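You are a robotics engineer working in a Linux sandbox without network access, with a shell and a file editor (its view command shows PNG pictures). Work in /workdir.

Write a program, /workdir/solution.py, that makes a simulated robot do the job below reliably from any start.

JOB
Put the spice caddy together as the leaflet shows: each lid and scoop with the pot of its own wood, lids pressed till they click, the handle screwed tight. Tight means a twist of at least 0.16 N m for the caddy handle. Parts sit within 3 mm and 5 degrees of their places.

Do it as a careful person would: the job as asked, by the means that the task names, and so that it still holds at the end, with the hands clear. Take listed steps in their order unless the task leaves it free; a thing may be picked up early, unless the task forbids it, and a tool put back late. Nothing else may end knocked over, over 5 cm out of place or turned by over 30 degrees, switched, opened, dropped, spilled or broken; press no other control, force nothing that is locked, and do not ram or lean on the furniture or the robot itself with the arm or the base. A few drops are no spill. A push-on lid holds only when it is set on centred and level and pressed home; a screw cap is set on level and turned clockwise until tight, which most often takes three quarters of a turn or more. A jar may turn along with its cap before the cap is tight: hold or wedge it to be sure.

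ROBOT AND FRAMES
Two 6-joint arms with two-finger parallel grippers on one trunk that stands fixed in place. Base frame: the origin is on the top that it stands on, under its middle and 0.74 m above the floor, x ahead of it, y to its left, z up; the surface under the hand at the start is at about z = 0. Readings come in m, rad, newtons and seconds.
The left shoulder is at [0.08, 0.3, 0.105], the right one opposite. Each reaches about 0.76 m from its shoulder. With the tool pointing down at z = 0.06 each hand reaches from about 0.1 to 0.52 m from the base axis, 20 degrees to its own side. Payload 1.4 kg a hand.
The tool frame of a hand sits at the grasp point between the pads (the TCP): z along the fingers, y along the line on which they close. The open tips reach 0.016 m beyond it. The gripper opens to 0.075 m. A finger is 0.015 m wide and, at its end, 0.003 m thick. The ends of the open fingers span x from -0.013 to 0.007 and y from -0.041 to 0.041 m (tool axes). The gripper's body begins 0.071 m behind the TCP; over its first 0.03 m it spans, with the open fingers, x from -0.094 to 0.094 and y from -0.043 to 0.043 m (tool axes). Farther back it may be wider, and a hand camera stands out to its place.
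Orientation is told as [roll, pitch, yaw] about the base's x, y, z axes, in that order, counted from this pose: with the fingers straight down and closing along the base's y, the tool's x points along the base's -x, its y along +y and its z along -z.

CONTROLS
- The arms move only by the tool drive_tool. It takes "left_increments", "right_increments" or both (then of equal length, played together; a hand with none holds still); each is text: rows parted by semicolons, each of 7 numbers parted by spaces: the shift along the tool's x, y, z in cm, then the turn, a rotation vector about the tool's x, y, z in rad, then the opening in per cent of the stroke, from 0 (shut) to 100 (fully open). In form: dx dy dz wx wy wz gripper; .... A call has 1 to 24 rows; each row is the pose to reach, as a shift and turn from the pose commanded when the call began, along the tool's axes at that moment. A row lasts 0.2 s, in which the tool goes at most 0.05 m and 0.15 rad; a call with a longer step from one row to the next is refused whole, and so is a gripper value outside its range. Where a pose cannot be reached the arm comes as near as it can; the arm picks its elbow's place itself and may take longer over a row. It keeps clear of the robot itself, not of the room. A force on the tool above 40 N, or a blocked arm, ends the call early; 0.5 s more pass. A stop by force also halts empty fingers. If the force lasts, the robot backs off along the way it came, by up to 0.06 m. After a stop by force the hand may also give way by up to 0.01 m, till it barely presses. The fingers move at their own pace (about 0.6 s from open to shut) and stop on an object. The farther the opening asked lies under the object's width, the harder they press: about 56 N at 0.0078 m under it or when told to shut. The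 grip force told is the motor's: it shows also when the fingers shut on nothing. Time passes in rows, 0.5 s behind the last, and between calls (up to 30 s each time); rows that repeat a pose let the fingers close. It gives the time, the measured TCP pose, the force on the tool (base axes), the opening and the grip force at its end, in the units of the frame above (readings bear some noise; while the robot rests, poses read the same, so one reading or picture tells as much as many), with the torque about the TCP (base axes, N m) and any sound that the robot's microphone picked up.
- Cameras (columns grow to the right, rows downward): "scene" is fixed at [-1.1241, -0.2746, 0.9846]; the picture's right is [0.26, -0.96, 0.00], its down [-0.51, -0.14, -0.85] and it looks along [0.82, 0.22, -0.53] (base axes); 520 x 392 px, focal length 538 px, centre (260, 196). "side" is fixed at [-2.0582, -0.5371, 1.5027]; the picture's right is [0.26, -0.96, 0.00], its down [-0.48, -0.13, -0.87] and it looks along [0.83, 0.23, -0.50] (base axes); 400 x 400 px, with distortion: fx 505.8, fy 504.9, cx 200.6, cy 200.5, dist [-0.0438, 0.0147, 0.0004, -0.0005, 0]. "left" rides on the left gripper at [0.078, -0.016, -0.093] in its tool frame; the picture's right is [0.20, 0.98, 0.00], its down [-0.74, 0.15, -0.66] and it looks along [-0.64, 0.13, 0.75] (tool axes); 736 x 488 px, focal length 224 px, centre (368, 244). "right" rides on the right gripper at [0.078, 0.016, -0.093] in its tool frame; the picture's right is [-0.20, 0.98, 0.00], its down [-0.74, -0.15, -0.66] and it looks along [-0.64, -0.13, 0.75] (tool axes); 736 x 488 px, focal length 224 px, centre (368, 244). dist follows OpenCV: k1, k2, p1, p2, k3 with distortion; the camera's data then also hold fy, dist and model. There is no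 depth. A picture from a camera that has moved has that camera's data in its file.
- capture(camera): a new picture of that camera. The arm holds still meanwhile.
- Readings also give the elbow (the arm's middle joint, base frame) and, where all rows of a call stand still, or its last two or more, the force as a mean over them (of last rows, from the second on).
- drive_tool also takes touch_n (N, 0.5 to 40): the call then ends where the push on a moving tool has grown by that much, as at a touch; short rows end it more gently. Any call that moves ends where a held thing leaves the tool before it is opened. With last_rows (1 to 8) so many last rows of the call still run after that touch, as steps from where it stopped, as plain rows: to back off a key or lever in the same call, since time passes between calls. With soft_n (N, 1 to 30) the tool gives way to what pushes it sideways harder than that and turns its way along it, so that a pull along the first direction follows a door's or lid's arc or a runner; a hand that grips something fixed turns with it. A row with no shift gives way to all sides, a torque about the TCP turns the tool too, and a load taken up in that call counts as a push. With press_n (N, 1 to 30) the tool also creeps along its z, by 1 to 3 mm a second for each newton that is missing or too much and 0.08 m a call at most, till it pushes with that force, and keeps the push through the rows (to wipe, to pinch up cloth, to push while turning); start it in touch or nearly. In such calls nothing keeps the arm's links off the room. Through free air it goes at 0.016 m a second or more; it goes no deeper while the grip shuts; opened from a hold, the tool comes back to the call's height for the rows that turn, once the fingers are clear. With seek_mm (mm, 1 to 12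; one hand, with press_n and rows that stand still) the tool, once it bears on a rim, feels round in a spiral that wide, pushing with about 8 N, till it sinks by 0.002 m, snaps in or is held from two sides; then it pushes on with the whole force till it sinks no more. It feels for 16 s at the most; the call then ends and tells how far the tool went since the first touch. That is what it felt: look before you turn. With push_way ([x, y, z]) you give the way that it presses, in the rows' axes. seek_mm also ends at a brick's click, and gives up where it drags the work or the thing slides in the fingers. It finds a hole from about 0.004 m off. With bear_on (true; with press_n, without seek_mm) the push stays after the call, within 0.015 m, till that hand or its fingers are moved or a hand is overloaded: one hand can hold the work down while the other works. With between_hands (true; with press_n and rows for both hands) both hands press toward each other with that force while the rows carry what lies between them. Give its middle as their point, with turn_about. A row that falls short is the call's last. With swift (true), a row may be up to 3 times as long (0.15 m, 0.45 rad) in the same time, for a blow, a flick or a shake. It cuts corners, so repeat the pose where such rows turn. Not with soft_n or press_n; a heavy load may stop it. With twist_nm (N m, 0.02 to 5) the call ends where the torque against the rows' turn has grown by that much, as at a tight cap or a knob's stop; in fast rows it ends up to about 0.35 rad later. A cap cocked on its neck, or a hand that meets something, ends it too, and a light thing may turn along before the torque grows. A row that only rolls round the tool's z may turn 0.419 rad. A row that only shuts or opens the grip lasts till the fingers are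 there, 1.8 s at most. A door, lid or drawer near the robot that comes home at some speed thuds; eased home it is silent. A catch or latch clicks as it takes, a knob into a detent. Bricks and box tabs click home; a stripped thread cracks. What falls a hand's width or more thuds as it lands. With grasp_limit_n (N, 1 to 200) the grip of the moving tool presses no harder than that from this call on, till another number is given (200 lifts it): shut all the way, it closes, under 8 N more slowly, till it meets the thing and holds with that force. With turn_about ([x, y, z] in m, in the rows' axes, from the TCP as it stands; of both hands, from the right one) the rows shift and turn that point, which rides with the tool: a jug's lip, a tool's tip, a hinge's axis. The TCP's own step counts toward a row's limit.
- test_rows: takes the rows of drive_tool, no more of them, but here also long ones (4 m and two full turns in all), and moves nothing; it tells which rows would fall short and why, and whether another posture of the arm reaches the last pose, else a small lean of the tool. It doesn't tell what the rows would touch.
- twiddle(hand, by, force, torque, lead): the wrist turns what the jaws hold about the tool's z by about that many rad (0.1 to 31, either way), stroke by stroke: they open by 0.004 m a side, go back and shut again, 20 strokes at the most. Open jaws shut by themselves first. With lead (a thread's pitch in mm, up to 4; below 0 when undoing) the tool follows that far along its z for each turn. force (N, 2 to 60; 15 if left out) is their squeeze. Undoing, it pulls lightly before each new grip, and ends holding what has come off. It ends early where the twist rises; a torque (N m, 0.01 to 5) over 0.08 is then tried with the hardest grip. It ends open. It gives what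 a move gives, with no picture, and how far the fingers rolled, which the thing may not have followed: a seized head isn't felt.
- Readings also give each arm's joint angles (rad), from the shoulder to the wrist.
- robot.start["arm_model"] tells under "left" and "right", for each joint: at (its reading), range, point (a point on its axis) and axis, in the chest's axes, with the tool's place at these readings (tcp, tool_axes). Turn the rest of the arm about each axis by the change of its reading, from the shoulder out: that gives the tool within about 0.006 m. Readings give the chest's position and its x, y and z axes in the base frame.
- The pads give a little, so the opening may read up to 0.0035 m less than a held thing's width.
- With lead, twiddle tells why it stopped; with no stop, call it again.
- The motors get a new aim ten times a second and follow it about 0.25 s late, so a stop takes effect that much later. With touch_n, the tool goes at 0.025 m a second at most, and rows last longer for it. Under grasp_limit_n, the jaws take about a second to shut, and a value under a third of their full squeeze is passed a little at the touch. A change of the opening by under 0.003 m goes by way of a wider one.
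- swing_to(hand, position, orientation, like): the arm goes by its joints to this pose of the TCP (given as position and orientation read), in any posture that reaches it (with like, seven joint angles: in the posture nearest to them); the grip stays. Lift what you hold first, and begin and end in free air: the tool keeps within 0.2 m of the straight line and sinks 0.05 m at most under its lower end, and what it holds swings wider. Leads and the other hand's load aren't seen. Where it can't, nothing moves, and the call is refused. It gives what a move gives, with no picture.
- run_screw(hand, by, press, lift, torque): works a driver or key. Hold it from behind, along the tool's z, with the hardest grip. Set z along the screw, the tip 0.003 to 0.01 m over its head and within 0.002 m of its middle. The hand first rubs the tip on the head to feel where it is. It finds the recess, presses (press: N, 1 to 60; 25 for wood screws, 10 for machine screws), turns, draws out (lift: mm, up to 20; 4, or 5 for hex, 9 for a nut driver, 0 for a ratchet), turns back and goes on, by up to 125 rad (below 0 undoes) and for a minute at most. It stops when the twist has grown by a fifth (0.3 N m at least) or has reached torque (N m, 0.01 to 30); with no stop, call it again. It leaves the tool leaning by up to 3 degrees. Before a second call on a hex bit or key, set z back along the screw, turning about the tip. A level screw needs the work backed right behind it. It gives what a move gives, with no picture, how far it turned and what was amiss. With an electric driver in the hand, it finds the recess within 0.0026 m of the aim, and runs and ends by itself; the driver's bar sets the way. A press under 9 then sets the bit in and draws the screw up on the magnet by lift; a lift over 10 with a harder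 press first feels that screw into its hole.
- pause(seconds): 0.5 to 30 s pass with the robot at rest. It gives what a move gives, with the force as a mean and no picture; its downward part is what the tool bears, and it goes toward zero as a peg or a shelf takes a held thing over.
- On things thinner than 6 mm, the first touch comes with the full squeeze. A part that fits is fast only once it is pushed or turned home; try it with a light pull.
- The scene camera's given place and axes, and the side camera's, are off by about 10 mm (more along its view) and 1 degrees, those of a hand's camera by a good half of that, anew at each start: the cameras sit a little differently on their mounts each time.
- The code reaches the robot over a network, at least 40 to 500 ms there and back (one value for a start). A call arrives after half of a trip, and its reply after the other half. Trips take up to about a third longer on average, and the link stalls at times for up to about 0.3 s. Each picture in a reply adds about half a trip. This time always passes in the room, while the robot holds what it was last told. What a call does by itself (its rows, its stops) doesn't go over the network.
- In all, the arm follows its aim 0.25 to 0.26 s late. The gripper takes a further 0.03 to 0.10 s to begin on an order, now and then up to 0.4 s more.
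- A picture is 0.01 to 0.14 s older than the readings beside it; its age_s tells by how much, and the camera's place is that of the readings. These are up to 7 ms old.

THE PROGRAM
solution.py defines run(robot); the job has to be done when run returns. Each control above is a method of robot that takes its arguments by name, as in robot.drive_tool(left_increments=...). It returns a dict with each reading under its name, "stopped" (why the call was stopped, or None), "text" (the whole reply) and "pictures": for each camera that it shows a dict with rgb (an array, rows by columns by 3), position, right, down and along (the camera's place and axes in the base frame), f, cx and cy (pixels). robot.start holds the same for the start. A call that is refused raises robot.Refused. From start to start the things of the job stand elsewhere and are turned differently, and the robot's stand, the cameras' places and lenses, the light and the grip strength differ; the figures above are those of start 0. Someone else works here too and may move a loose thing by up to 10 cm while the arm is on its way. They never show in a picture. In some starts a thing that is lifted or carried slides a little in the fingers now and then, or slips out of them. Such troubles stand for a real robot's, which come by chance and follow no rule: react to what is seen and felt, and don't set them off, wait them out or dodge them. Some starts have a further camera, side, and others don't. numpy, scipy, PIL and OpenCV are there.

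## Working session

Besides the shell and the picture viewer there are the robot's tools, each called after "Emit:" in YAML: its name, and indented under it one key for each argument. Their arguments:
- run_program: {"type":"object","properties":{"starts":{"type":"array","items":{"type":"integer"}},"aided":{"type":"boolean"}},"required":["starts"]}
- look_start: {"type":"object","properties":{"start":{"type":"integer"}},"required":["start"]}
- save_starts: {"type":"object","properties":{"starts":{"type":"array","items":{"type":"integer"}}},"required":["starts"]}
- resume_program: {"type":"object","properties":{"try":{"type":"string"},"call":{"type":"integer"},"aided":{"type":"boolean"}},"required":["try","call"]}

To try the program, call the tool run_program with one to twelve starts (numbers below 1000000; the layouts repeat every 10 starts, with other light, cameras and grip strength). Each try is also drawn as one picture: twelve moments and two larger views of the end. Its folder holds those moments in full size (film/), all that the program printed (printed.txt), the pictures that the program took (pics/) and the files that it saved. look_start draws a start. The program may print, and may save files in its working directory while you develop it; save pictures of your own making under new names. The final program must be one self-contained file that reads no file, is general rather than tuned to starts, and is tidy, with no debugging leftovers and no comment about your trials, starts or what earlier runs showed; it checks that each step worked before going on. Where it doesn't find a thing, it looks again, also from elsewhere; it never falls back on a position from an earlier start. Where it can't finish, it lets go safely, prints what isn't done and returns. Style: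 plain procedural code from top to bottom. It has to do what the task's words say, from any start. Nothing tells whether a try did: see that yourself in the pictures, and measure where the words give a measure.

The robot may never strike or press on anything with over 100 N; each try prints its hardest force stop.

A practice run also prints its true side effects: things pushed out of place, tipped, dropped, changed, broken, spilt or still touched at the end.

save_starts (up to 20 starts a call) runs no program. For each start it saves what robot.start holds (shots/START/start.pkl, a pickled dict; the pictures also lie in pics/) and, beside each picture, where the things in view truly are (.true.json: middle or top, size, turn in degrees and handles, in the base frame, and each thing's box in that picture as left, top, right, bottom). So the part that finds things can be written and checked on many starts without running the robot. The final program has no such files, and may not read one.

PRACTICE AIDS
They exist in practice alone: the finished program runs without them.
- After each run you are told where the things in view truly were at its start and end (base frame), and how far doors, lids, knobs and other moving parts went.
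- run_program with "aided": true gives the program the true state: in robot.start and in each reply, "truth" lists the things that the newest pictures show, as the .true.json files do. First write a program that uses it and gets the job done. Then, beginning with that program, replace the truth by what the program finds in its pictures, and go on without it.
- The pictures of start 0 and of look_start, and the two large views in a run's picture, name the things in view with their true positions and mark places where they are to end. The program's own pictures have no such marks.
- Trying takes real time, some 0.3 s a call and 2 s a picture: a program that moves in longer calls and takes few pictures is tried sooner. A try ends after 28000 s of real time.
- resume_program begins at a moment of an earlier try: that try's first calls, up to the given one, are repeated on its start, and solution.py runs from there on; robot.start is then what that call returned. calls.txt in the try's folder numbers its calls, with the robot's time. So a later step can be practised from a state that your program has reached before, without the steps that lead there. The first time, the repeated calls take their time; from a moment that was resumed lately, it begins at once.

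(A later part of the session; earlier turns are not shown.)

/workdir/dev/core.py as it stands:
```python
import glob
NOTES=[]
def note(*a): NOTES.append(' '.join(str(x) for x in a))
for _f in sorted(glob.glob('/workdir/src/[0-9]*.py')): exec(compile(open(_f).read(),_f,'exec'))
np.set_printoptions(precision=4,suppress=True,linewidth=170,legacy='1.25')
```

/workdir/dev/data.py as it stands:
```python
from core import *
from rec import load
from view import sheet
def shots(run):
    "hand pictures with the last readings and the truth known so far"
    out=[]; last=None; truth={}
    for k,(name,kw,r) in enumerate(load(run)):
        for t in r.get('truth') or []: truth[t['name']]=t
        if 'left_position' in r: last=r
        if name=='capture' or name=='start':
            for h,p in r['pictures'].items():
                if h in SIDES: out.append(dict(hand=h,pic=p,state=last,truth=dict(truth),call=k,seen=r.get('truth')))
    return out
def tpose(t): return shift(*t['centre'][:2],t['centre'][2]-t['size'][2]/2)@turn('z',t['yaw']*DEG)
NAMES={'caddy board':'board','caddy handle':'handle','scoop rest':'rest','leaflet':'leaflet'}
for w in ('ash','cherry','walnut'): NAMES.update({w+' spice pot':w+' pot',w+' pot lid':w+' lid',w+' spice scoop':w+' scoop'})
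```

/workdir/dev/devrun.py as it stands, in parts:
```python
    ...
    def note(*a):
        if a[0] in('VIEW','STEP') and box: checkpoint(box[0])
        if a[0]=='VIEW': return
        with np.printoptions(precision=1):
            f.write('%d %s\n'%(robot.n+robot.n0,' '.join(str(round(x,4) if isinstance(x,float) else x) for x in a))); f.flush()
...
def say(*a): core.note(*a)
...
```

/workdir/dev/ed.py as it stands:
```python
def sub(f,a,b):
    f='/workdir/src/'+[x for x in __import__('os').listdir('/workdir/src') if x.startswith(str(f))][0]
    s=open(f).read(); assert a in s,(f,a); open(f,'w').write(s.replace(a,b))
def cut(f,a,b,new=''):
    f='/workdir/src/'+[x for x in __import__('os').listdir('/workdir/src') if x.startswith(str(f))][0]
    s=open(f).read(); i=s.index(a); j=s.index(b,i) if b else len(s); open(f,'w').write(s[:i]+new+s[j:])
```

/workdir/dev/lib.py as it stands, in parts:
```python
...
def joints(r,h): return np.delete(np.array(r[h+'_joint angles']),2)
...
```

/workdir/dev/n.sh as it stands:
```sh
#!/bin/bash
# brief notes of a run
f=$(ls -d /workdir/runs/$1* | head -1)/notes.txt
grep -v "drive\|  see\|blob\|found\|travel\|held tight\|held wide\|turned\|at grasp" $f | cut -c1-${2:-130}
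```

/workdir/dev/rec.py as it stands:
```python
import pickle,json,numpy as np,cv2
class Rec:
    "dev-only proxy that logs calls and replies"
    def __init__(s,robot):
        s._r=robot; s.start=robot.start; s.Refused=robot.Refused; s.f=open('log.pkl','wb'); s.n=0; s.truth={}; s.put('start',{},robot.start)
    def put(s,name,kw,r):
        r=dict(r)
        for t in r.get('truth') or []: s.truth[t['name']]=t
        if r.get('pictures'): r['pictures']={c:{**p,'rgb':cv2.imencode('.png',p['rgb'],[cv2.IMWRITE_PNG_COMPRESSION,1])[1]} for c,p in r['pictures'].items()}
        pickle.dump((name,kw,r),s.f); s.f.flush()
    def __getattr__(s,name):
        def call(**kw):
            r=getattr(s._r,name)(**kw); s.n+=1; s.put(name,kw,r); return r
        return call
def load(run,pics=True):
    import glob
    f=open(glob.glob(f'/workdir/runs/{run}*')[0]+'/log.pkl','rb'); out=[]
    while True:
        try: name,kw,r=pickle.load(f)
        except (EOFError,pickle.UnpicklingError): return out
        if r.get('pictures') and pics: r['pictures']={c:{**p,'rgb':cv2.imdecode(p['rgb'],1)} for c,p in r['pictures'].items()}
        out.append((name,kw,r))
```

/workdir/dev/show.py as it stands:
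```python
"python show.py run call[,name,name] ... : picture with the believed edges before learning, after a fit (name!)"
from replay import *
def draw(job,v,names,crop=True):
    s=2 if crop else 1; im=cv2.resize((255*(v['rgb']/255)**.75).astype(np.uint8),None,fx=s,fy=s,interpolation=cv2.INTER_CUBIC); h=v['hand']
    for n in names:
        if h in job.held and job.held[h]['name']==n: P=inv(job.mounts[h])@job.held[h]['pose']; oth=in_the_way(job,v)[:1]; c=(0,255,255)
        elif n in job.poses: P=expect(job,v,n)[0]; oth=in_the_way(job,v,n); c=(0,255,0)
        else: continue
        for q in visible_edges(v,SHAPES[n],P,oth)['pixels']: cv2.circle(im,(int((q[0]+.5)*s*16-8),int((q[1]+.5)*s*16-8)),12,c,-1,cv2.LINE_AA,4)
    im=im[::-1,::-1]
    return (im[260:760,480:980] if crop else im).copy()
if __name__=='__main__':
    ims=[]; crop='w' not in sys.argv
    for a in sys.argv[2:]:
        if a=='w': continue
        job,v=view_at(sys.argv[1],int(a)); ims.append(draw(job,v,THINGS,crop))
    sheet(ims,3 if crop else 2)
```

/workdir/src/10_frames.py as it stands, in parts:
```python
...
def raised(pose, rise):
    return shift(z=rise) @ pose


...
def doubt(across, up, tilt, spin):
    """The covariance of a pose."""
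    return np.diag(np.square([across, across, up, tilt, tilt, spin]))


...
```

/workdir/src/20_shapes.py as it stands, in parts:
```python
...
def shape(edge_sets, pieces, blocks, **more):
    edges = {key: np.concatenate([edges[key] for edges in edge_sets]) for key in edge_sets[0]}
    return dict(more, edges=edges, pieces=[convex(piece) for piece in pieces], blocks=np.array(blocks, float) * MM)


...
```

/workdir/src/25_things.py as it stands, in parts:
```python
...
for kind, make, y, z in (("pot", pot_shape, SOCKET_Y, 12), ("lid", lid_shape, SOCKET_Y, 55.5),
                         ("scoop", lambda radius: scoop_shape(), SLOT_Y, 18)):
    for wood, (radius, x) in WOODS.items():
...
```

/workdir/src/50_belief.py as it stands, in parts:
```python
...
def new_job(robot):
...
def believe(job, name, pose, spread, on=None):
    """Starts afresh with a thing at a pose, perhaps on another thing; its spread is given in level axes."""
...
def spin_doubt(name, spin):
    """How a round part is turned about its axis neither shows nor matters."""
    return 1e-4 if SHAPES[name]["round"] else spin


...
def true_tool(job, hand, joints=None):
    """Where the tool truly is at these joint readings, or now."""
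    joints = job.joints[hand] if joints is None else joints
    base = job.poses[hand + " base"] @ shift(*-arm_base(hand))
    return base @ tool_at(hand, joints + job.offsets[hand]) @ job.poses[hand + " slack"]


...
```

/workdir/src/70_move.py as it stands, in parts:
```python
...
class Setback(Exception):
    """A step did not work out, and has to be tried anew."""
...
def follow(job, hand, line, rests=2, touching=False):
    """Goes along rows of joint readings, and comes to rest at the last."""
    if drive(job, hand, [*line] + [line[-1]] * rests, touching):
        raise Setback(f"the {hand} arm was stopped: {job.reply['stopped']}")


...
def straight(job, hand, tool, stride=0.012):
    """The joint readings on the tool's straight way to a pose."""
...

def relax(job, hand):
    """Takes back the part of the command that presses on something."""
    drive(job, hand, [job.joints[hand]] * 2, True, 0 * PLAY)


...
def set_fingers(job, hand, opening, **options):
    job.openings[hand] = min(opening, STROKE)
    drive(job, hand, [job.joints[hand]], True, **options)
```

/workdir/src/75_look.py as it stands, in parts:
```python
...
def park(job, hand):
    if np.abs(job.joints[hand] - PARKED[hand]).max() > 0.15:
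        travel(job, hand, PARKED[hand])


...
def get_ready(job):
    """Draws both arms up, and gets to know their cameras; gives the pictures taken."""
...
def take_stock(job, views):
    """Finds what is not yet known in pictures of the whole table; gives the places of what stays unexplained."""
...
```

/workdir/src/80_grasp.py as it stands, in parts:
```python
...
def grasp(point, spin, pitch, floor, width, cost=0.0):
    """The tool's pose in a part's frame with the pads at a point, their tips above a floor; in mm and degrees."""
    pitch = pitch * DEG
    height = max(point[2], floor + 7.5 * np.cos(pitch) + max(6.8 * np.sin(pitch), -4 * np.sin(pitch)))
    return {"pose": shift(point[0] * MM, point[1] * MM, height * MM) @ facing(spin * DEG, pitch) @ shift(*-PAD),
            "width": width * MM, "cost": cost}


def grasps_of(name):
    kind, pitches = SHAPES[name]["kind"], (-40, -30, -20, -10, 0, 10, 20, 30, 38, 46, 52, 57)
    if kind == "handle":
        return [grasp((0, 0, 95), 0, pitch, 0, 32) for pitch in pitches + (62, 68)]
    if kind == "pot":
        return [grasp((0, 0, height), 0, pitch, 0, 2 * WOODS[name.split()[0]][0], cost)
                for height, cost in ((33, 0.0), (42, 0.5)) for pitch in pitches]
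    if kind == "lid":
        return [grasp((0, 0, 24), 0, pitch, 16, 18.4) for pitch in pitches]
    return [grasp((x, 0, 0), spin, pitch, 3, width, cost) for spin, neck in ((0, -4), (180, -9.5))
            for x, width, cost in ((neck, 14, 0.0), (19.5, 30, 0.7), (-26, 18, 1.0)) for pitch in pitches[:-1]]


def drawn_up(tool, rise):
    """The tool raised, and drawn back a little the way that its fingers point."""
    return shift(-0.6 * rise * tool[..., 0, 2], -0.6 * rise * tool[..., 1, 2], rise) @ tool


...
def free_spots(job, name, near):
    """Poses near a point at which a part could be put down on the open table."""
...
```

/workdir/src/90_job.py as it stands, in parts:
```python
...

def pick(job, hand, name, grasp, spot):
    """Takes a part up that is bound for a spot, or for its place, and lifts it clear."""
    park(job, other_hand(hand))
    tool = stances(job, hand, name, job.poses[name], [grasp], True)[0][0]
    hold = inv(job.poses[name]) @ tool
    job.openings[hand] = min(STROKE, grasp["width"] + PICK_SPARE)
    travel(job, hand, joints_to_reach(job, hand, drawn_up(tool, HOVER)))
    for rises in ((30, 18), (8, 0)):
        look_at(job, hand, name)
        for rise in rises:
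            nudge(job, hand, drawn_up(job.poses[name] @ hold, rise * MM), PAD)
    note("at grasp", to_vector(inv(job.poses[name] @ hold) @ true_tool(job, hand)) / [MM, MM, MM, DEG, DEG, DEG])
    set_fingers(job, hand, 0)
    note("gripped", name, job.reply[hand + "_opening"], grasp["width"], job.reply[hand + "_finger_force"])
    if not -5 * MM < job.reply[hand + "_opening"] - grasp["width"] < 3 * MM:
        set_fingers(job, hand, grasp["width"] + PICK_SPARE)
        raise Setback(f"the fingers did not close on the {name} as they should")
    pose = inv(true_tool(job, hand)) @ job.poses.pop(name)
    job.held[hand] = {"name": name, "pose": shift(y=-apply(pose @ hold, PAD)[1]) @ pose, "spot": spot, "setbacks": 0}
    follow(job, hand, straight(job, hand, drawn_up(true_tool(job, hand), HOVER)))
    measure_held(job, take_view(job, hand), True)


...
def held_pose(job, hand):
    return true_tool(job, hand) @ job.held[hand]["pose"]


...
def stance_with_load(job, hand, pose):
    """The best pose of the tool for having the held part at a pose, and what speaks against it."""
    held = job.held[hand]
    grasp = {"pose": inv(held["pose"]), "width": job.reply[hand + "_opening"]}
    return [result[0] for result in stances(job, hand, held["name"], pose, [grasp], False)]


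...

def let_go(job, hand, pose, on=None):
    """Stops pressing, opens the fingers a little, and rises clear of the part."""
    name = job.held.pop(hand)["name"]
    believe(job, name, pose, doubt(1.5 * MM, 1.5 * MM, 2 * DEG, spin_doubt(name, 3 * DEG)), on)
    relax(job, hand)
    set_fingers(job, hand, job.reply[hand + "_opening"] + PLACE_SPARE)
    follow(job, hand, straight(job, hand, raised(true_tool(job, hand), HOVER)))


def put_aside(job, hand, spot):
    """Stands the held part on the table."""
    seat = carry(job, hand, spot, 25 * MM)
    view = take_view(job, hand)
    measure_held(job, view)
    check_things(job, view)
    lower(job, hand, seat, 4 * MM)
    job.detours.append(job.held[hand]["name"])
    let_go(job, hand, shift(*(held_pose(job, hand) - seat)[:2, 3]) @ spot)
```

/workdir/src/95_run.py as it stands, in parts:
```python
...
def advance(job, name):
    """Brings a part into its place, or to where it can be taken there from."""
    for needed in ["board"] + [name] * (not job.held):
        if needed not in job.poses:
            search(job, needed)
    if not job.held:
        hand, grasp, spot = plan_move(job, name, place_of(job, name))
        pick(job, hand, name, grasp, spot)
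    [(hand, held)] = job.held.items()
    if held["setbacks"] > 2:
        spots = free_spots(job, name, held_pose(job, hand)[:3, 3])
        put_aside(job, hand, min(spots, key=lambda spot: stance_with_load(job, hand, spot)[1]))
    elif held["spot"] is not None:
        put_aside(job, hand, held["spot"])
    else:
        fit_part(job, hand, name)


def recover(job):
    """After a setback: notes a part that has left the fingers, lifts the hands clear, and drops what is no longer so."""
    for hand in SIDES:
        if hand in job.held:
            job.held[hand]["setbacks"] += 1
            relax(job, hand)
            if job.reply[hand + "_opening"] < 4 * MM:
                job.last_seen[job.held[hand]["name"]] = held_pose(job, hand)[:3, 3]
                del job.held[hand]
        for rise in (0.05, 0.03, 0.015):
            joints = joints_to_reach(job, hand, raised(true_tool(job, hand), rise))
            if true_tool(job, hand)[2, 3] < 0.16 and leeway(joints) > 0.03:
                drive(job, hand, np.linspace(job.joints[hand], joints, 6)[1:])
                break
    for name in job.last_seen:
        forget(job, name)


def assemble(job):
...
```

```bash
cd /workdir; awk '$1>=392 && $1<=410' runs/019_start31/notes.txt | grep "drive\|travel\|SETB\|see board" | cut -c1-130; cd dev;  python - <<'E'
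from rec import load
last={}
for k,(n,kw,r) in enumerate(load('019',False)[:46]):
    for t in r.get('truth') or []:
        if t['name'] in('caddy board',) and (t['centre'],t['yaw'])!=last.get(t['name']): last[t['name']]=t['centre'],t['yaw']; print(k+362,last[t['name']],t['tilt'],end='; ')
E
ls ../runs/019_start31/pics | awk 'NR>60' | head -30 | tr '\n' ' '; python show.py 019 397 404 w
```

```text
392 travel left 2 [ 40.   9. 109.  66.  99. -50.]
393 drive l 9  miss [-1.  -2.7 -1.7] F [0.0, -1.3, -0.3] 0.0278  
394    see board 1.0 106 0.7 [-0.1 -0.1 -0.  -0.  -0.1  0.1]
395 drive l 6  miss [0.9 0.2 0.7] F [1.4, -1.4, 0.0] 0.0278  
396 drive l 5  miss [0.5 0.3 2.4] F [0.1, -0.5, 1.1] 0.0278  
397    see board 0.98 98 0.7 [-0.1 -0.1 -0.  -0.  -0.1  0.1]
398 drive l 6  miss [ 0.3 -0.5 -0.5] F [-0.3, -0.4, 1.7] 0.0278  
399 drive l 4  miss [0.1 0.2 0. ] F [0.0, 0.5, 1.6] 0.0278  
400 drive l 7  miss [0.1 0.2 2.9] F [-0.2, -0.3, 1.3] 0.0278  
401 drive l 2  miss [-0.4  0.3  0.3] F [-0.7, 0.2, 0.8] 0.0278  
402 drive l 1  miss [ 0.2 -0.3 -0. ] F [1.9, -0.6, 1.5] 0.0284  
403 drive l 6  miss [ -9.6  -4.  -17.3] F [-0.3, 0.3, -8.2] 0.0284  
404 SETBACK the board is not where it was
405 drive l 5  miss [-0.7 -2.  -0.3] F [-0.3, 1.6, -8.9] 0.0284  
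405 travel left 2 [19. 22. 75. 82. 91.  2.]
406 drive l 13  miss [ 5.7 -2.6 10. ] F [-3.8, 0.3, -9.5] 0.0285  
407 travel left 2 [19.  1. 86. 82. 90.  2.]
408 drive l 5  miss [-3.3 -1.6  2.4] F [-0.2, 0.9, -6.3] 0.0285  
409 travel left 2 [ 41.  -4.  92.  80. 107.  60.]
410 drive l 8  miss [ 1.8 -0.5 -4.4] F [-0.4, 0.4, -9.1] 0.0285  
362 ([0.358, 0.201, 0.017], -91.0) 0; 403 ([0.347, 0.196, 0.039], -91.0) 4; 405 ([0.347, 0.195, 0.088], -91.0) 5; 406 ([0.382, 0.249, 0.124], -18.0) 14; 
```

View /workdir/pics/m0.png

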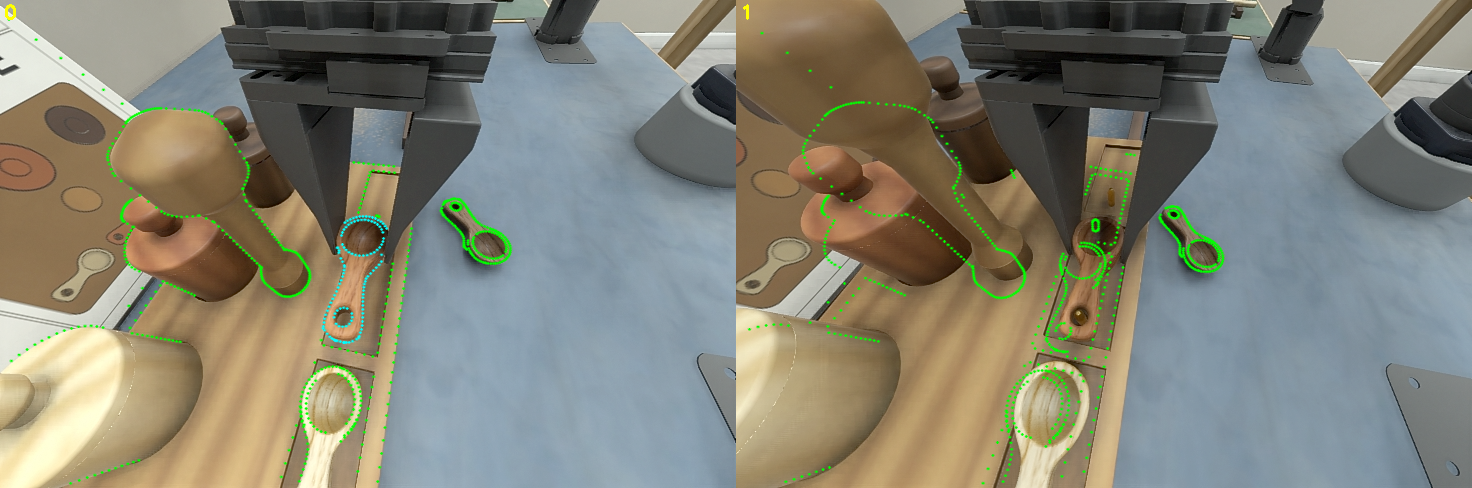

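```bash
cd /workdir/dev; python - <<'E'
from ed import *
sub(25,'SLOT_Y, 18)','SLOT_Y, 17.3)')
sub(80,'''    return [grasp((x, 0, 0), spin, pitch, 3, width, cost) for spin, neck in ((0, -4), (180, -9.5))
            for x, width, cost in ((neck, 14, 0.0), (19.5, 30, 0.7), (-26, 18, 1.0)) for pitch in pitches[:-1]]
''','''    return [grasp((x, 0, 0), spin, pitch, floor, width, cost) for spin, neck in ((0, -4), (180, -9.5))
            for x, floor, width, cost in ((neck, 4, 15, 0.0), (19.5, 7, 30, 0.9), (-26, 3.5, 18, 1.0)) for pitch in pitches[:-1]]
''')
sub(80,'''floor + 7.5 * np.cos(pitch)''','''floor + 7.5 * np.cos(pitch)''')
sub(90,'''def pick(''','''def lift(job, hand, tool):
    """Raises the tool to a pose, unless it turns out to drag the caddy along."""
    start, line = job.joints[hand], straight(job, hand, tool, 8 * MM)
    follow(job, hand, line[:3])
    note("lift", job.reply[hand + "_mean force"])
    if job.reply[hand + "_mean force"][2] < -5.5:
        follow(job, hand, [line[0], start], touching=True)
        raise Setback(f"the {hand} hand is caught")
    if len(line) > 3:
        follow(job, hand, line[3:])


def open_fingers(job, hand, opening):
    """Opens the fingers; where something is in their way, a little higher up."""
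    for _ in range(4):
        relax(job, hand)
        set_fingers(job, hand, opening)
        if job.reply[hand + "_opening"] > job.openings[hand] - 2.5 * MM:
            return
        set_fingers(job, hand, job.reply[hand + "_opening"] - 1 * MM)
        follow(job, hand, straight(job, hand, raised(true_tool(job, hand), 3 * MM)))
    raise Setback(f"the {hand} fingers do not open")


def pick(''')
sub(90,'''    follow(job, hand, straight(job, hand, drawn_up(true_tool(job, hand), HOVER)))''','''    lift(job, hand, drawn_up(true_tool(job, hand), HOVER))''')
sub(90,'''        set_fingers(job, hand, grasp["width"] + PICK_SPARE)
        raise''','''        open_fingers(job, hand, grasp["width"] + PICK_SPARE)
        raise''')
sub(90,'< 3 * MM:\n        open','< 4 * MM:\n        open')
cut(90,'def let_go','def put_aside','''def let_go(job, hand, pose, on=None):
    """Stops pressing, opens the fingers a little, and rises clear of the part."""
    open_fingers(job, hand, job.reply[hand + "_opening"] + PLACE_SPARE)
    name = job.held.pop(hand)["name"]
    believe(job, name, pose, doubt(1.5 * MM, 1.5 * MM, 2 * DEG, spin_doubt(name, 3 * DEG)), on)
    lift(job, hand, raised(true_tool(job, hand), HOVER))


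''')
sub(95,'''            relax(job, hand)
            set_fingers(job, hand, 46 * MM)
''','''            open_fingers(job, hand, 46 * MM)
''')
E
cat > ../solution.py <<'E'
import sys; sys.path.insert(0,'/workdir/dev')
from devrun import *
def run(robot):
    core.MOST_SETBACKS=2
    job=start(robot,('019',380)); assemble(job)
E
```

```text
(no output)
```

Emit:
resume_program:
  try: "019_start31"
  call: 380
  aided: true

```text
start 31: the program ran to its end; ended at 865 s after 74 calls; force stops 0; side effects: none; picture: runs/020_start31/film.png
truly, at the start (base frame, m): caddy board middle [0.357, 0.199, 0.017], turned -91.0 degrees; ash spice pot middle [0.333, 0.426, 0.025], turned 156.0 degrees; ash spice scoop middle [0.17, -0.025, 0.007], turned -119.0 degrees; cherry spice pot middle [0.16, 0.487, 0.025], turned -161.0 degrees; cherry spice scoop middle [0.285, -0.256, 0.007], turned 140.0 degrees; walnut spice pot middle [0.215, 0.631, 0.025], turned 115.0 degrees; walnut spice scoop middle [0.223, 0.132, 0.007], turned 122.0 degrees; ash pot lid middle [0.564, -0.063, 0.016], turned -101.0 degrees; cherry pot lid middle [0.384, 0.013, 0.016], turned 116.0 degrees; walnut pot lid middle [0.488, -0.27, 0.016], turned -142.0 degrees; caddy handle middle [0.385, 0.544, 0.056], turned -165.0 degrees; leaflet middle [0.571, 0.304, 0.133], turned -92.0 degrees; oiled scoop middle [0.341, -0.543, 0.024], turned 0.0 degrees; scoop rest middle [0.266, -0.08, 0.007], turned -90.0 degrees; oiled scoop middle [0.341, -0.634, 0.024], turned 0.0 degrees; oiled scoop rest middle [0.336, -0.635, 0.007], turned -90.0 degrees
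truly, at the end (base frame, m): caddy board middle [0.358, 0.201, 0.017], turned -91.0 degrees; ash spice pot middle [0.406, 0.28, 0.036], turned 130.0 degrees; ash spice scoop middle [0.303, 0.282, 0.024], turned -90.0 degrees; cherry spice pot middle [0.404, 0.199, 0.036], turned 169.0 degrees; cherry spice scoop middle [0.301, 0.203, 0.024], turned -91.0 degrees; walnut spice pot middle [0.402, 0.119, 0.036], turned 26.0 degrees; walnut spice scoop middle [0.299, 0.121, 0.024], turned -92.0 degrees; ash pot lid middle [0.406, 0.28, 0.071], turned -72.0 degrees; cherry pot lid middle [0.404, 0.199, 0.071], turned -166.0 degrees; walnut pot lid middle [0.402, 0.119, 0.072], turned -94.0 degrees; caddy handle middle [0.35, 0.201, 0.076], turned 138.0 degrees; scoop rest middle [0.266, -0.08, 0.007], turned -90.0 degrees; oiled spoon middle [0.158, -0.531, 0.02], turned 0.0 degrees; oiled scoop middle [0.341, -0.543, 0.024], turned 0.0 degrees; oiled spoon middle [0.158, -0.6, 0.02], turned 0.0 degrees; leaflet middle [0.571, 0.304, 0.133], turned -92.0 degrees
```

```bash
cd /workdir; dev/n.sh 020 | grep -v STEP | head -40
```

```text
380 plan cherry scoop left 14 direct 2.0 2.0 0.0 0.8
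390 gripped cherry scoop 0.0276 0.03 54.8
391 lift [-0.63, -0.25, -1.84]
397 line up [-0.5  0.9 24.3 -0.1  0.1 -0.2]
400 line up [-0.3 -0.1 15.  -0.   0.2  0.2]
401 lowered [ 0.1  0.6 -0.7  0.3  0.1  0.2]
404 lift [0.19, 0.2, -1.35]
406 placed cherry scoop [-0.8  0.3 -1.1 -0.8 -1.1  0.7]
406 plan walnut scoop left 37 [18. 44.] 11.1 3.4 0.0 0.1
414 gripped walnut scoop 0.015 0.015 55.2
415 lift [-0.21, 0.31, -1.86]
420 lowered [ 0.5  1.  -0.5  0.4  0.1  0.1]
423 lift [0.07, -0.37, -1.97]
424 plan walnut scoop left 4 direct 0.3 0.3 0.1 0.1
433 gripped walnut scoop 0.0144 0.015 54.9
434 lift [0.15, 0.07, -1.73]
441 line up [-0.4  0.3 23.8 -0.1  0.1 -0. ]
444 line up [-1.  -1.4 15.9 -0.4  0.1 -0. ]
448 line up [ 0.9  0.2 16.8  0.  -0.4 -0. ]
449 lowered [ 0.3  0.1  0.8 -0.1 -0.   0.1]
452 lift [-0.19, 0.22, -1.28]
454 placed walnut scoop [ 0.2 -0.   0.3  0.3  0.4 -0.6]
```

```bash
cd /workdir; python -c "
import cv2; im=cv2.imread('runs/020_start31/film.png'); print(im.shape); h=im.shape[0]; cv2.imwrite('pics/m0.png',im[int(h*.55):])"; ls runs/020_start31/film
```

```text
(1000, 1280, 3)
00_668s.png
01_668s.png
02_706s.png
03_706s.png
04_745s.png
05_745s.png
06_785s.png
07_785s.png
08_827s.png
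09_827s.png
10_865s.png
11_865s.png
```

View /workdir/pics/m0.png

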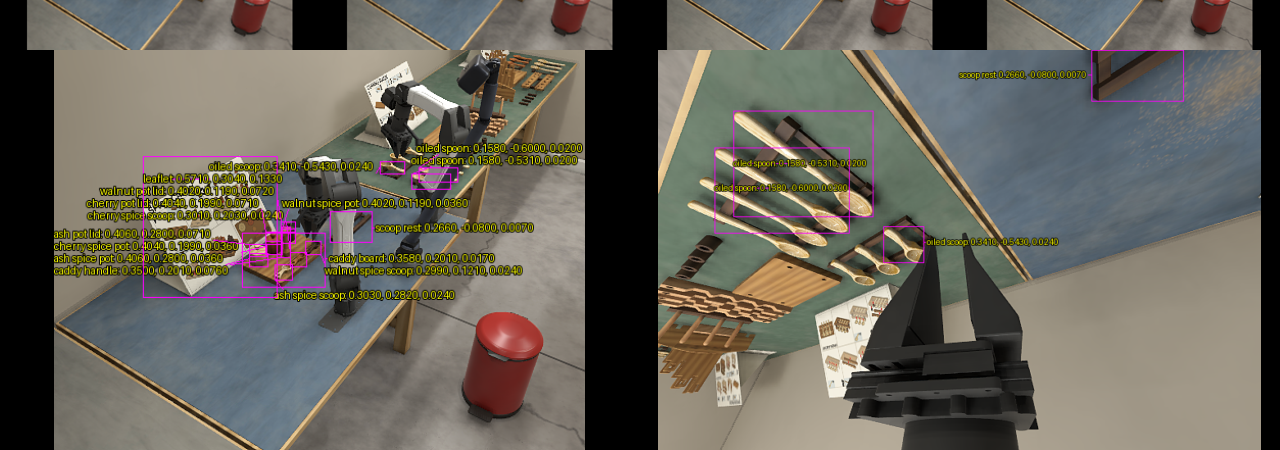

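```bash
cd /workdir/dev; cat >> ../src/95_run.py <<'E'


def finish(job):
    """Puts down whatever is still held, draws both hands clear, and tells what is not done."""
    for hand in SIDES:
        try:
            if hand in job.held:
                put_aside(job, hand, handy_spot(job, hand))
            park(job, hand)
        except Setback as setback:
            print(f"While finishing, {setback}.")
    undone = [name for name in PLACES if name not in job.fitted]
    print("Not done: " + ", ".join(undone) + "." if undone else "The caddy is put together.")


def run(robot):
    job = new_job(robot)
    try:
        take_stock(job, get_ready(job))
        assemble(job)
    except Setback as setback:
        print(f"Giving up: {setback}.")
    finish(job)
E
python - <<'E'
from ed import *
sub(95,'''        spots = free_spots(job, name, held_pose(job, hand)[:3, 3])
        put_aside(job, hand, min(spots, key=lambda spot: stance_with_load(job, hand, spot)[1]))
''','''        put_aside(job, hand, handy_spot(job, hand))
''')
sub(90,'def put_aside','''def handy_spot(job, hand):
    """A free spot nearby where the held part can be put down as it is held."""
    spots = free_spots(job, job.held[hand]["name"], held_pose(job, hand)[:3, 3])
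    if not spots:
        raise Setback("there is no free spot on the table")
    return min(spots, key=lambda spot: stance_with_load(job, hand, spot)[1])


def put_aside''')
E
cat >> devrun.py <<'E'
def whole(robot,most=4,ck=None):
    core.MOST_SETBACKS=most; t0=time.time(); job=start(robot,ck); real=core.new_job; core.new_job=lambda r:job
    if ck: assemble(job); finish(job)
    else: core.run(robot)
    say('END',round(time.time()-t0),round(time.process_time()))
E
cat > check.py <<'E'
"python check.py run : true misplacements at the end of aided runs, and what moved when"
from data import *
import sys,os
Z={'handle':.076,'pot':.0365,'lid':.0713,'scoop':.0243}
for d in sorted(glob.glob(f'/workdir/runs/{sys.argv[1]}*')):
    T={}
    for n,kw,r in load(os.path.basename(d),False):
        for t in r.get('truth') or []:
            if t['name'] in NAMES: T[NAMES[t['name']]]=t
    out=[]
    if 'board' in T:
      B=tpose(T['board'])
      for n,P in PLACES.items():
        if n not in T: out.append(n+' unseen'); continue
        t=T[n]; e=np.r_[(np.array(t['centre'])-(B@P)[:3,3])[:2],t['centre'][2]-Z[SHAPES[n]['kind']]]*1000; a=(t['yaw']-T['board']['yaw']+180)%360-180 if 'scoop' in n else 0
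        if norm(e)>2.2 or abs(a)>3 or t['tilt']>2: out.append(f'{n} {e.round()} yaw {a} tilt {t["tilt"]}')
    N=open(d+'/notes.txt').read().splitlines()
    print(os.path.basename(d),out or 'OK',N[-1][:60],'|','; '.join(x.replace('SETBACK ','')[:70] for x in N if 'SETBACK' in x))
E
cat > ../solution.py <<'E'
import sys; sys.path.insert(0,'/workdir/dev')
from devrun import whole
def run(robot): whole(robot)
E
```

```text
(no output)
```

Emit:
run_program:
  starts: [32,33,34,35]
  aided: true

```text
start 32: the program ran to its end; ended at 939 s after 488 calls; force stops 0; side effects: none; picture: runs/021_start32/film.png
truly, at the start (base frame, m): caddy board middle [0.253, 0.122, 0.017], turned 153.0 degrees; ash spice pot middle [0.352, 0.512, 0.025], turned -99.0 degrees; ash spice scoop middle [0.185, -0.263, 0.007], turned 20.0 degrees; cherry spice pot middle [0.316, 0.341, 0.025], turned 3.0 degrees; cherry spice scoop middle [0.175, -0.204, 0.007], turned -178.0 degrees; walnut spice pot middle [0.452, 0.354, 0.025], turned -175.0 degrees; walnut spice scoop middle [0.492, -0.306, 0.007], turned -71.0 degrees; ash pot lid middle [0.348, -0.342, 0.016], turned 21.0 degrees; cherry pot lid middle [0.454, -0.044, 0.016], turned -133.0 degrees; walnut pot lid middle [0.447, -0.171, 0.016], turned 19.0 degrees; caddy handle middle [0.262, 0.48, 0.056], turned 7.0 degrees; scoop rest middle [0.293, -0.158, 0.007], turned -115.0 degrees; leaflet middle [0.611, 0.113, 0.133], turned -89.0 degrees; oiled scoop middle [0.341, -0.643, 0.024], turned 0.0 degrees; oiled spoon middle [0.158, -0.631, 0.02], turned 0.0 degrees
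truly, at the end (base frame, m): caddy board middle [0.259, 0.091, 0.017], turned 149.0 degrees; ash spice pot middle [0.303, 0.011, 0.036], turned -174.0 degrees; ash spice scoop middle [0.357, 0.1, 0.024], turned 149.0 degrees; cherry spice pot middle [0.235, 0.052, 0.036], turned -104.0 degrees; cherry spice scoop middle [0.289, 0.141, 0.024], turned 149.0 degrees; walnut spice pot middle [0.166, 0.093, 0.036], turned 124.0 degrees; walnut spice scoop middle [0.221, 0.182, 0.024], turned 148.0 degrees; ash pot lid middle [0.303, 0.011, 0.071], turned 94.0 degrees; cherry pot lid middle [0.235, 0.052, 0.071], turned -106.0 degrees; walnut pot lid middle [0.166, 0.093, 0.071], turned 77.0 degrees; caddy handle middle [0.263, 0.098, 0.076], turned -78.0 degrees; scoop rest middle [0.293, -0.158, 0.007], turned -115.0 degrees; oiled spoon middle [0.158, -0.631, 0.02], turned 0.0 degrees; oiled scoop middle [0.341, -0.643, 0.024], turned 0.0 degrees; oiled spoon middle [0.158, -0.7, 0.02], turned 0.0 degrees; oiled spoon rest middle [0.162, -0.735, 0.007], turned -90.0 degrees
Trying again: the board is not where it was.
The caddy is put together.

start 33: the program ran to its end; ended at 655 s after 350 calls; force stops 0; side effects: none; picture: runs/021_start33/film.png
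truly, at the start (base frame, m): caddy board middle [0.458, 0.194, 0.017], turned -68.0 degrees; ash spice pot middle [0.677, 0.343, 0.025], turned -96.0 degrees; ash spice scoop middle [0.222, -0.102, 0.007], turned 117.0 degrees; cherry spice pot middle [0.728, 0.218, 0.025], turned 29.0 degrees; cherry spice scoop middle [0.344, -0.03, 0.007], turned -28.0 degrees; walnut spice pot middle [0.473, 0.446, 0.025], turned 28.0 degrees; walnut spice scoop middle [0.248, 0.136, 0.007], turned -7.0 degrees; ash pot lid middle [-0.001, -0.125, 0.016], turned -52.0 degrees; cherry pot lid middle [0.098, 0.091, 0.016], turned -71.0 degrees; walnut pot lid middle [0.256, -0.188, 0.016], turned 132.0 degrees; caddy handle middle [0.591, 0.485, 0.056], turned -29.0 degrees; scoop rest middle [0.131, -0.032, 0.007], turned -135.0 degrees; leaflet middle [0.596, -0.038, 0.133], turned -135.0 degrees
truly, at the end (base frame, m): caddy board middle [0.459, 0.193, 0.017], turned -68.0 degrees; ash spice pot middle [0.472, 0.284, 0.036], turned -130.0 degrees; ash spice scoop middle [0.222, -0.102, 0.007], turned 117.0 degrees; cherry spice pot middle [0.501, 0.21, 0.036], turned 80.0 degrees; cherry spice scoop middle [0.344, -0.03, 0.007], turned -28.0 degrees; walnut spice pot middle [0.532, 0.136, 0.036], turned 5.0 degrees; walnut spice scoop middle [0.248, 0.136, 0.007], turned -7.0 degrees; ash pot lid middle [0.472, 0.284, 0.071], turned 98.0 degrees; cherry pot lid middle [0.258, 0.397, 0.016], turned 18.0 degrees; walnut pot lid middle [0.256, -0.188, 0.016], turned 132.0 degrees; caddy handle middle [0.452, 0.19, 0.076], turned -68.0 degrees; scoop rest middle [0.131, -0.032, 0.007], turned -135.0 degrees; oiled scoop middle [-0.143, -0.413, 0.024], turned -45.0 degrees
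Trying again: the ash pot is not where it was.
Trying again: the ash pot did not go into its place.
Trying again: the cherry pot is not to be seen in the fingers.
Trying again: the cherry lid did not go into its place.
Not done: cherry lid, walnut lid, ash scoop, cherry scoop, walnut scoop.

start 34: the program ran to its end; ended at 792 s after 465 calls; force stops 0; side effects: none; picture: runs/021_start34/film.png
truly, at the start (base frame, m): caddy board middle [0.378, 0.251, 0.017], turned -88.0 degrees; ash spice pot middle [0.379, 0.466, 0.025], turned 27.0 degrees; ash spice scoop middle [0.455, -0.253, 0.007], turned 118.0 degrees; cherry spice pot middle [0.529, 0.523, 0.025], turned -146.0 degrees; cherry spice scoop middle [0.213, 0.116, 0.007], turned 179.0 degrees; walnut spice pot middle [0.216, 0.24, 0.025], turned -170.0 degrees; walnut spice scoop middle [0.359, -0.176, 0.007], turned -99.0 degrees; ash pot lid middle [0.44, -0.147, 0.016], turned 146.0 degrees; cherry pot lid middle [0.424, 0.003, 0.016], turned -40.0 degrees; walnut pot lid middle [0.075, -0.082, 0.016], turned -30.0 degrees; caddy handle middle [0.254, 0.432, 0.056], turned 166.0 degrees; oiled scoop middle [0.341, -0.543, 0.024], turned 0.0 degrees; scoop rest middle [0.266, -0.08, 0.007], turned -90.0 degrees; oiled spoon middle [0.158, -0.531, 0.02], turned 0.0 degrees; oiled scoop middle [0.341, -0.634, 0.024], turned 0.0 degrees; oiled scoop rest middle [0.336, -0.635, 0.007], turned -90.0 degrees
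truly, at the end (base frame, m): caddy board middle [0.379, 0.251, 0.017], turned -89.0 degrees; ash spice pot middle [0.424, 0.333, 0.036], turned 14.0 degrees; ash spice scoop middle [0.321, 0.33, 0.024], turned -88.0 degrees; cherry spice pot middle [0.426, 0.252, 0.036], turned -116.0 degrees; cherry spice scoop middle [0.322, 0.249, 0.024], turned -88.0 degrees; walnut spice pot middle [0.428, 0.172, 0.036], turned 163.0 degrees; walnut spice scoop middle [0.324, 0.169, 0.024], turned -91.0 degrees; ash pot lid middle [0.424, 0.333, 0.071], turned -155.0 degrees; cherry pot lid middle [0.426, 0.252, 0.071], turned 34.0 degrees; walnut pot lid middle [0.428, 0.172, 0.071], turned -45.0 degrees; caddy handle middle [0.372, 0.251, 0.076], turned 126.0 degrees; oiled spoon middle [0.158, -0.531, 0.02], turned 0.0 degrees; oiled scoop middle [0.341, -0.543, 0.024], turned 0.0 degrees; oiled spoon middle [0.158, -0.6, 0.02], turned 0.0 degrees; oiled spoon rest middle [0.162, -0.635, 0.007], turned -90.0 degrees; scoop rest middle [0.266, -0.08, 0.007], turned -90.0 degrees
Trying again: the walnut pot did not go into its place.
The caddy is put together.

start 35: the program ran to its end; ended at 549 s after 281 calls; force stops 0; side effects: none; picture: runs/021_start35/film.png
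truly, at the start (base frame, m): caddy board middle [0.383, 0.206, 0.017], turned 102.0 degrees; ash spice pot middle [0.283, 0.549, 0.025], turned 169.0 degrees; ash spice scoop middle [0.416, -0.243, 0.007], turned -36.0 degrees; cherry spice pot middle [0.217, 0.422, 0.025], turned 103.0 degrees; cherry spice scoop middle [0.277, 0.016, 0.007], turned -167.0 degrees; walnut spice pot middle [0.506, 0.478, 0.025], turned -23.0 degrees; walnut spice scoop middle [0.197, -0.221, 0.007], turned 80.0 degrees; ash pot lid middle [0.162, -0.012, 0.016], turned -130.0 degrees; cherry pot lid middle [0.431, 0.002, 0.016], turned 93.0 degrees; walnut pot lid middle [0.423, -0.099, 0.016], turned 11.0 degrees; caddy handle middle [0.228, 0.314, 0.056], turned 77.0 degrees; scoop rest middle [0.321, -0.111, 0.007], turned -89.0 degrees; oiled scoop middle [0.341, -0.543, 0.024], turned 0.0 degrees; oiled spoon middle [0.158, -0.531, 0.02], turned 0.0 degrees; oiled scoop middle [0.341, -0.634, 0.024], turned 0.0 degrees; oiled scoop rest middle [0.336, -0.635, 0.007], turned -90.0 degrees
truly, at the end (base frame, m): caddy board middle [0.386, 0.208, 0.017], turned 100.0 degrees; ash spice pot middle [0.354, 0.121, 0.036], turned 29.0 degrees; ash spice scoop middle [0.416, -0.243, 0.007], turned -36.0 degrees; cherry spice pot middle [0.34, 0.199, 0.036], turned -53.0 degrees; cherry spice scoop middle [0.277, 0.016, 0.007], turned -167.0 degrees; walnut spice pot middle [0.327, 0.279, 0.036], turned -13.0 degrees; walnut spice scoop middle [0.197, -0.221, 0.007], turned 80.0 degrees; ash pot lid middle [0.162, -0.012, 0.016], turned -130.0 degrees; cherry pot lid middle [0.431, 0.002, 0.016], turned 93.0 degrees; walnut pot lid middle [0.423, -0.099, 0.016], turned 11.0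 degrees; caddy handle middle [0.393, 0.209, 0.076], turned 34.0 degrees; oiled spoon middle [0.158, -0.531, 0.02], turned 0.0 degrees; oiled scoop middle [0.341, -0.543, 0.024], turned 0.0 degrees; oiled spoon middle [0.158, -0.6, 0.02], turned 0.0 degrees; scoop rest middle [0.321, -0.111, 0.007], turned -89.0 degrees; oiled spoon rest middle [0.162, -0.635, 0.007], turned -90.0 degrees
Trying again: the ash lid is not where it was.
Trying again: the ash lid is not where it was.
Trying again: the ash lid is not where it was.
Trying again: the ash lid is not where it was.
Not done: ash lid, cherry lid, walnut lid, ash scoop, cherry scoop, walnut scoop.
```

```bash
cd /workdir/dev; python check.py 021
```

```text
021_start32 OK 488 END 678 94 | 462 the board is not where it was
021_start33 ['cherry lid [-244.  187.  -55.] yaw 0 tilt 0', 'walnut lid [-276. -324.  -55.] yaw 0 tilt 0', 'ash scoop [-154. -348.  -17.] yaw -175.0 tilt 0', 'cherry scoop [ -62. -201.  -17.] yaw 40.0 tilt 0', 'walnut scoop [-188.   39.  -17.] yaw 61.0 tilt 0'] 350 END 486 52 | 183 the ash pot is not where it was; 205 the ash pot did not go into its place; 254 the cherry pot is not to be seen in the fingers; 340 the cherry lid did not go into its place
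021_start34 OK 465 END 593 74 | 270 the walnut pot did not go into its place
021_start35 ['ash lid [-192. -133.  -55.] yaw 0 tilt 0', 'cherry lid [  91. -198.  -55.] yaw 0 tilt 0', 'walnut lid [  96. -378.  -55.] yaw 0 tilt 0', 'ash scoop [ -41. -382.  -17.] yaw -136.0 tilt 0', 'cherry scoop [-166. -202.  -17.] yaw 93.0 tilt 0', 'walnut scoop [-232. -518.  -17.] yaw -20.0 tilt 0'] 281 END 408 57 | 251 the ash lid is not where it was; 259 the ash lid is not where it was; 271 the ash lid is not where it was; 279 the ash lid is not where it was
```

```bash
cd /workdir; ls; wc -l src/*.py dev/*.py; cat solution.py
```

```text
dev
pics
runs
shots
solution.py
src
start0
    85 src/10_frames.py
    81 src/20_shapes.py
    87 src/25_things.py
    77 src/30_arm.py
   137 src/40_fit.py
   187 src/50_belief.py
   260 src/60_find.py
   242 src/70_move.py
   147 src/75_look.py
   108 src/80_grasp.py
   172 src/90_job.py
   154 src/95_run.py
    36 dev/bundle.py
    28 dev/cal0.py
    24 dev/cal1.py
    35 dev/cal2.py
    45 dev/cal3.py
    18 dev/check.py
    28 dev/col0.py
     5 dev/core.py
    16 dev/data.py
    33 dev/devrun.py
     6 dev/ed.py
    15 dev/fing0.py
    31 dev/fing1.py
    92 dev/fit0.py
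    12 dev/fr0.py
    15 dev/fr1.py
    13 dev/fr2.py
    20 dev/kin0.py
     7 dev/lay2.py
    26 dev/layouts.py
    87 dev/lib.py
    18 dev/map.py
    15 dev/meas0.py
    19 dev/mkjobs.py
    13 dev/ov.py
     9 dev/pics.py
    21 dev/plan0.py
     5 dev/prof.py
    22 dev/rec.py
    16 dev/replay.py
    40 dev/shape2.py
    18 dev/shape3.py
    22 dev/shape4.py
    69 dev/shapefit.py
    17 dev/show.py
    28 dev/surv.py
    19 dev/surv2.py
     9 dev/t1.py
    47 dev/view.py
  2736 total
import sys; sys.path.insert(0,'/workdir/dev')
from devrun import whole
def run(robot): whole(robot)
```

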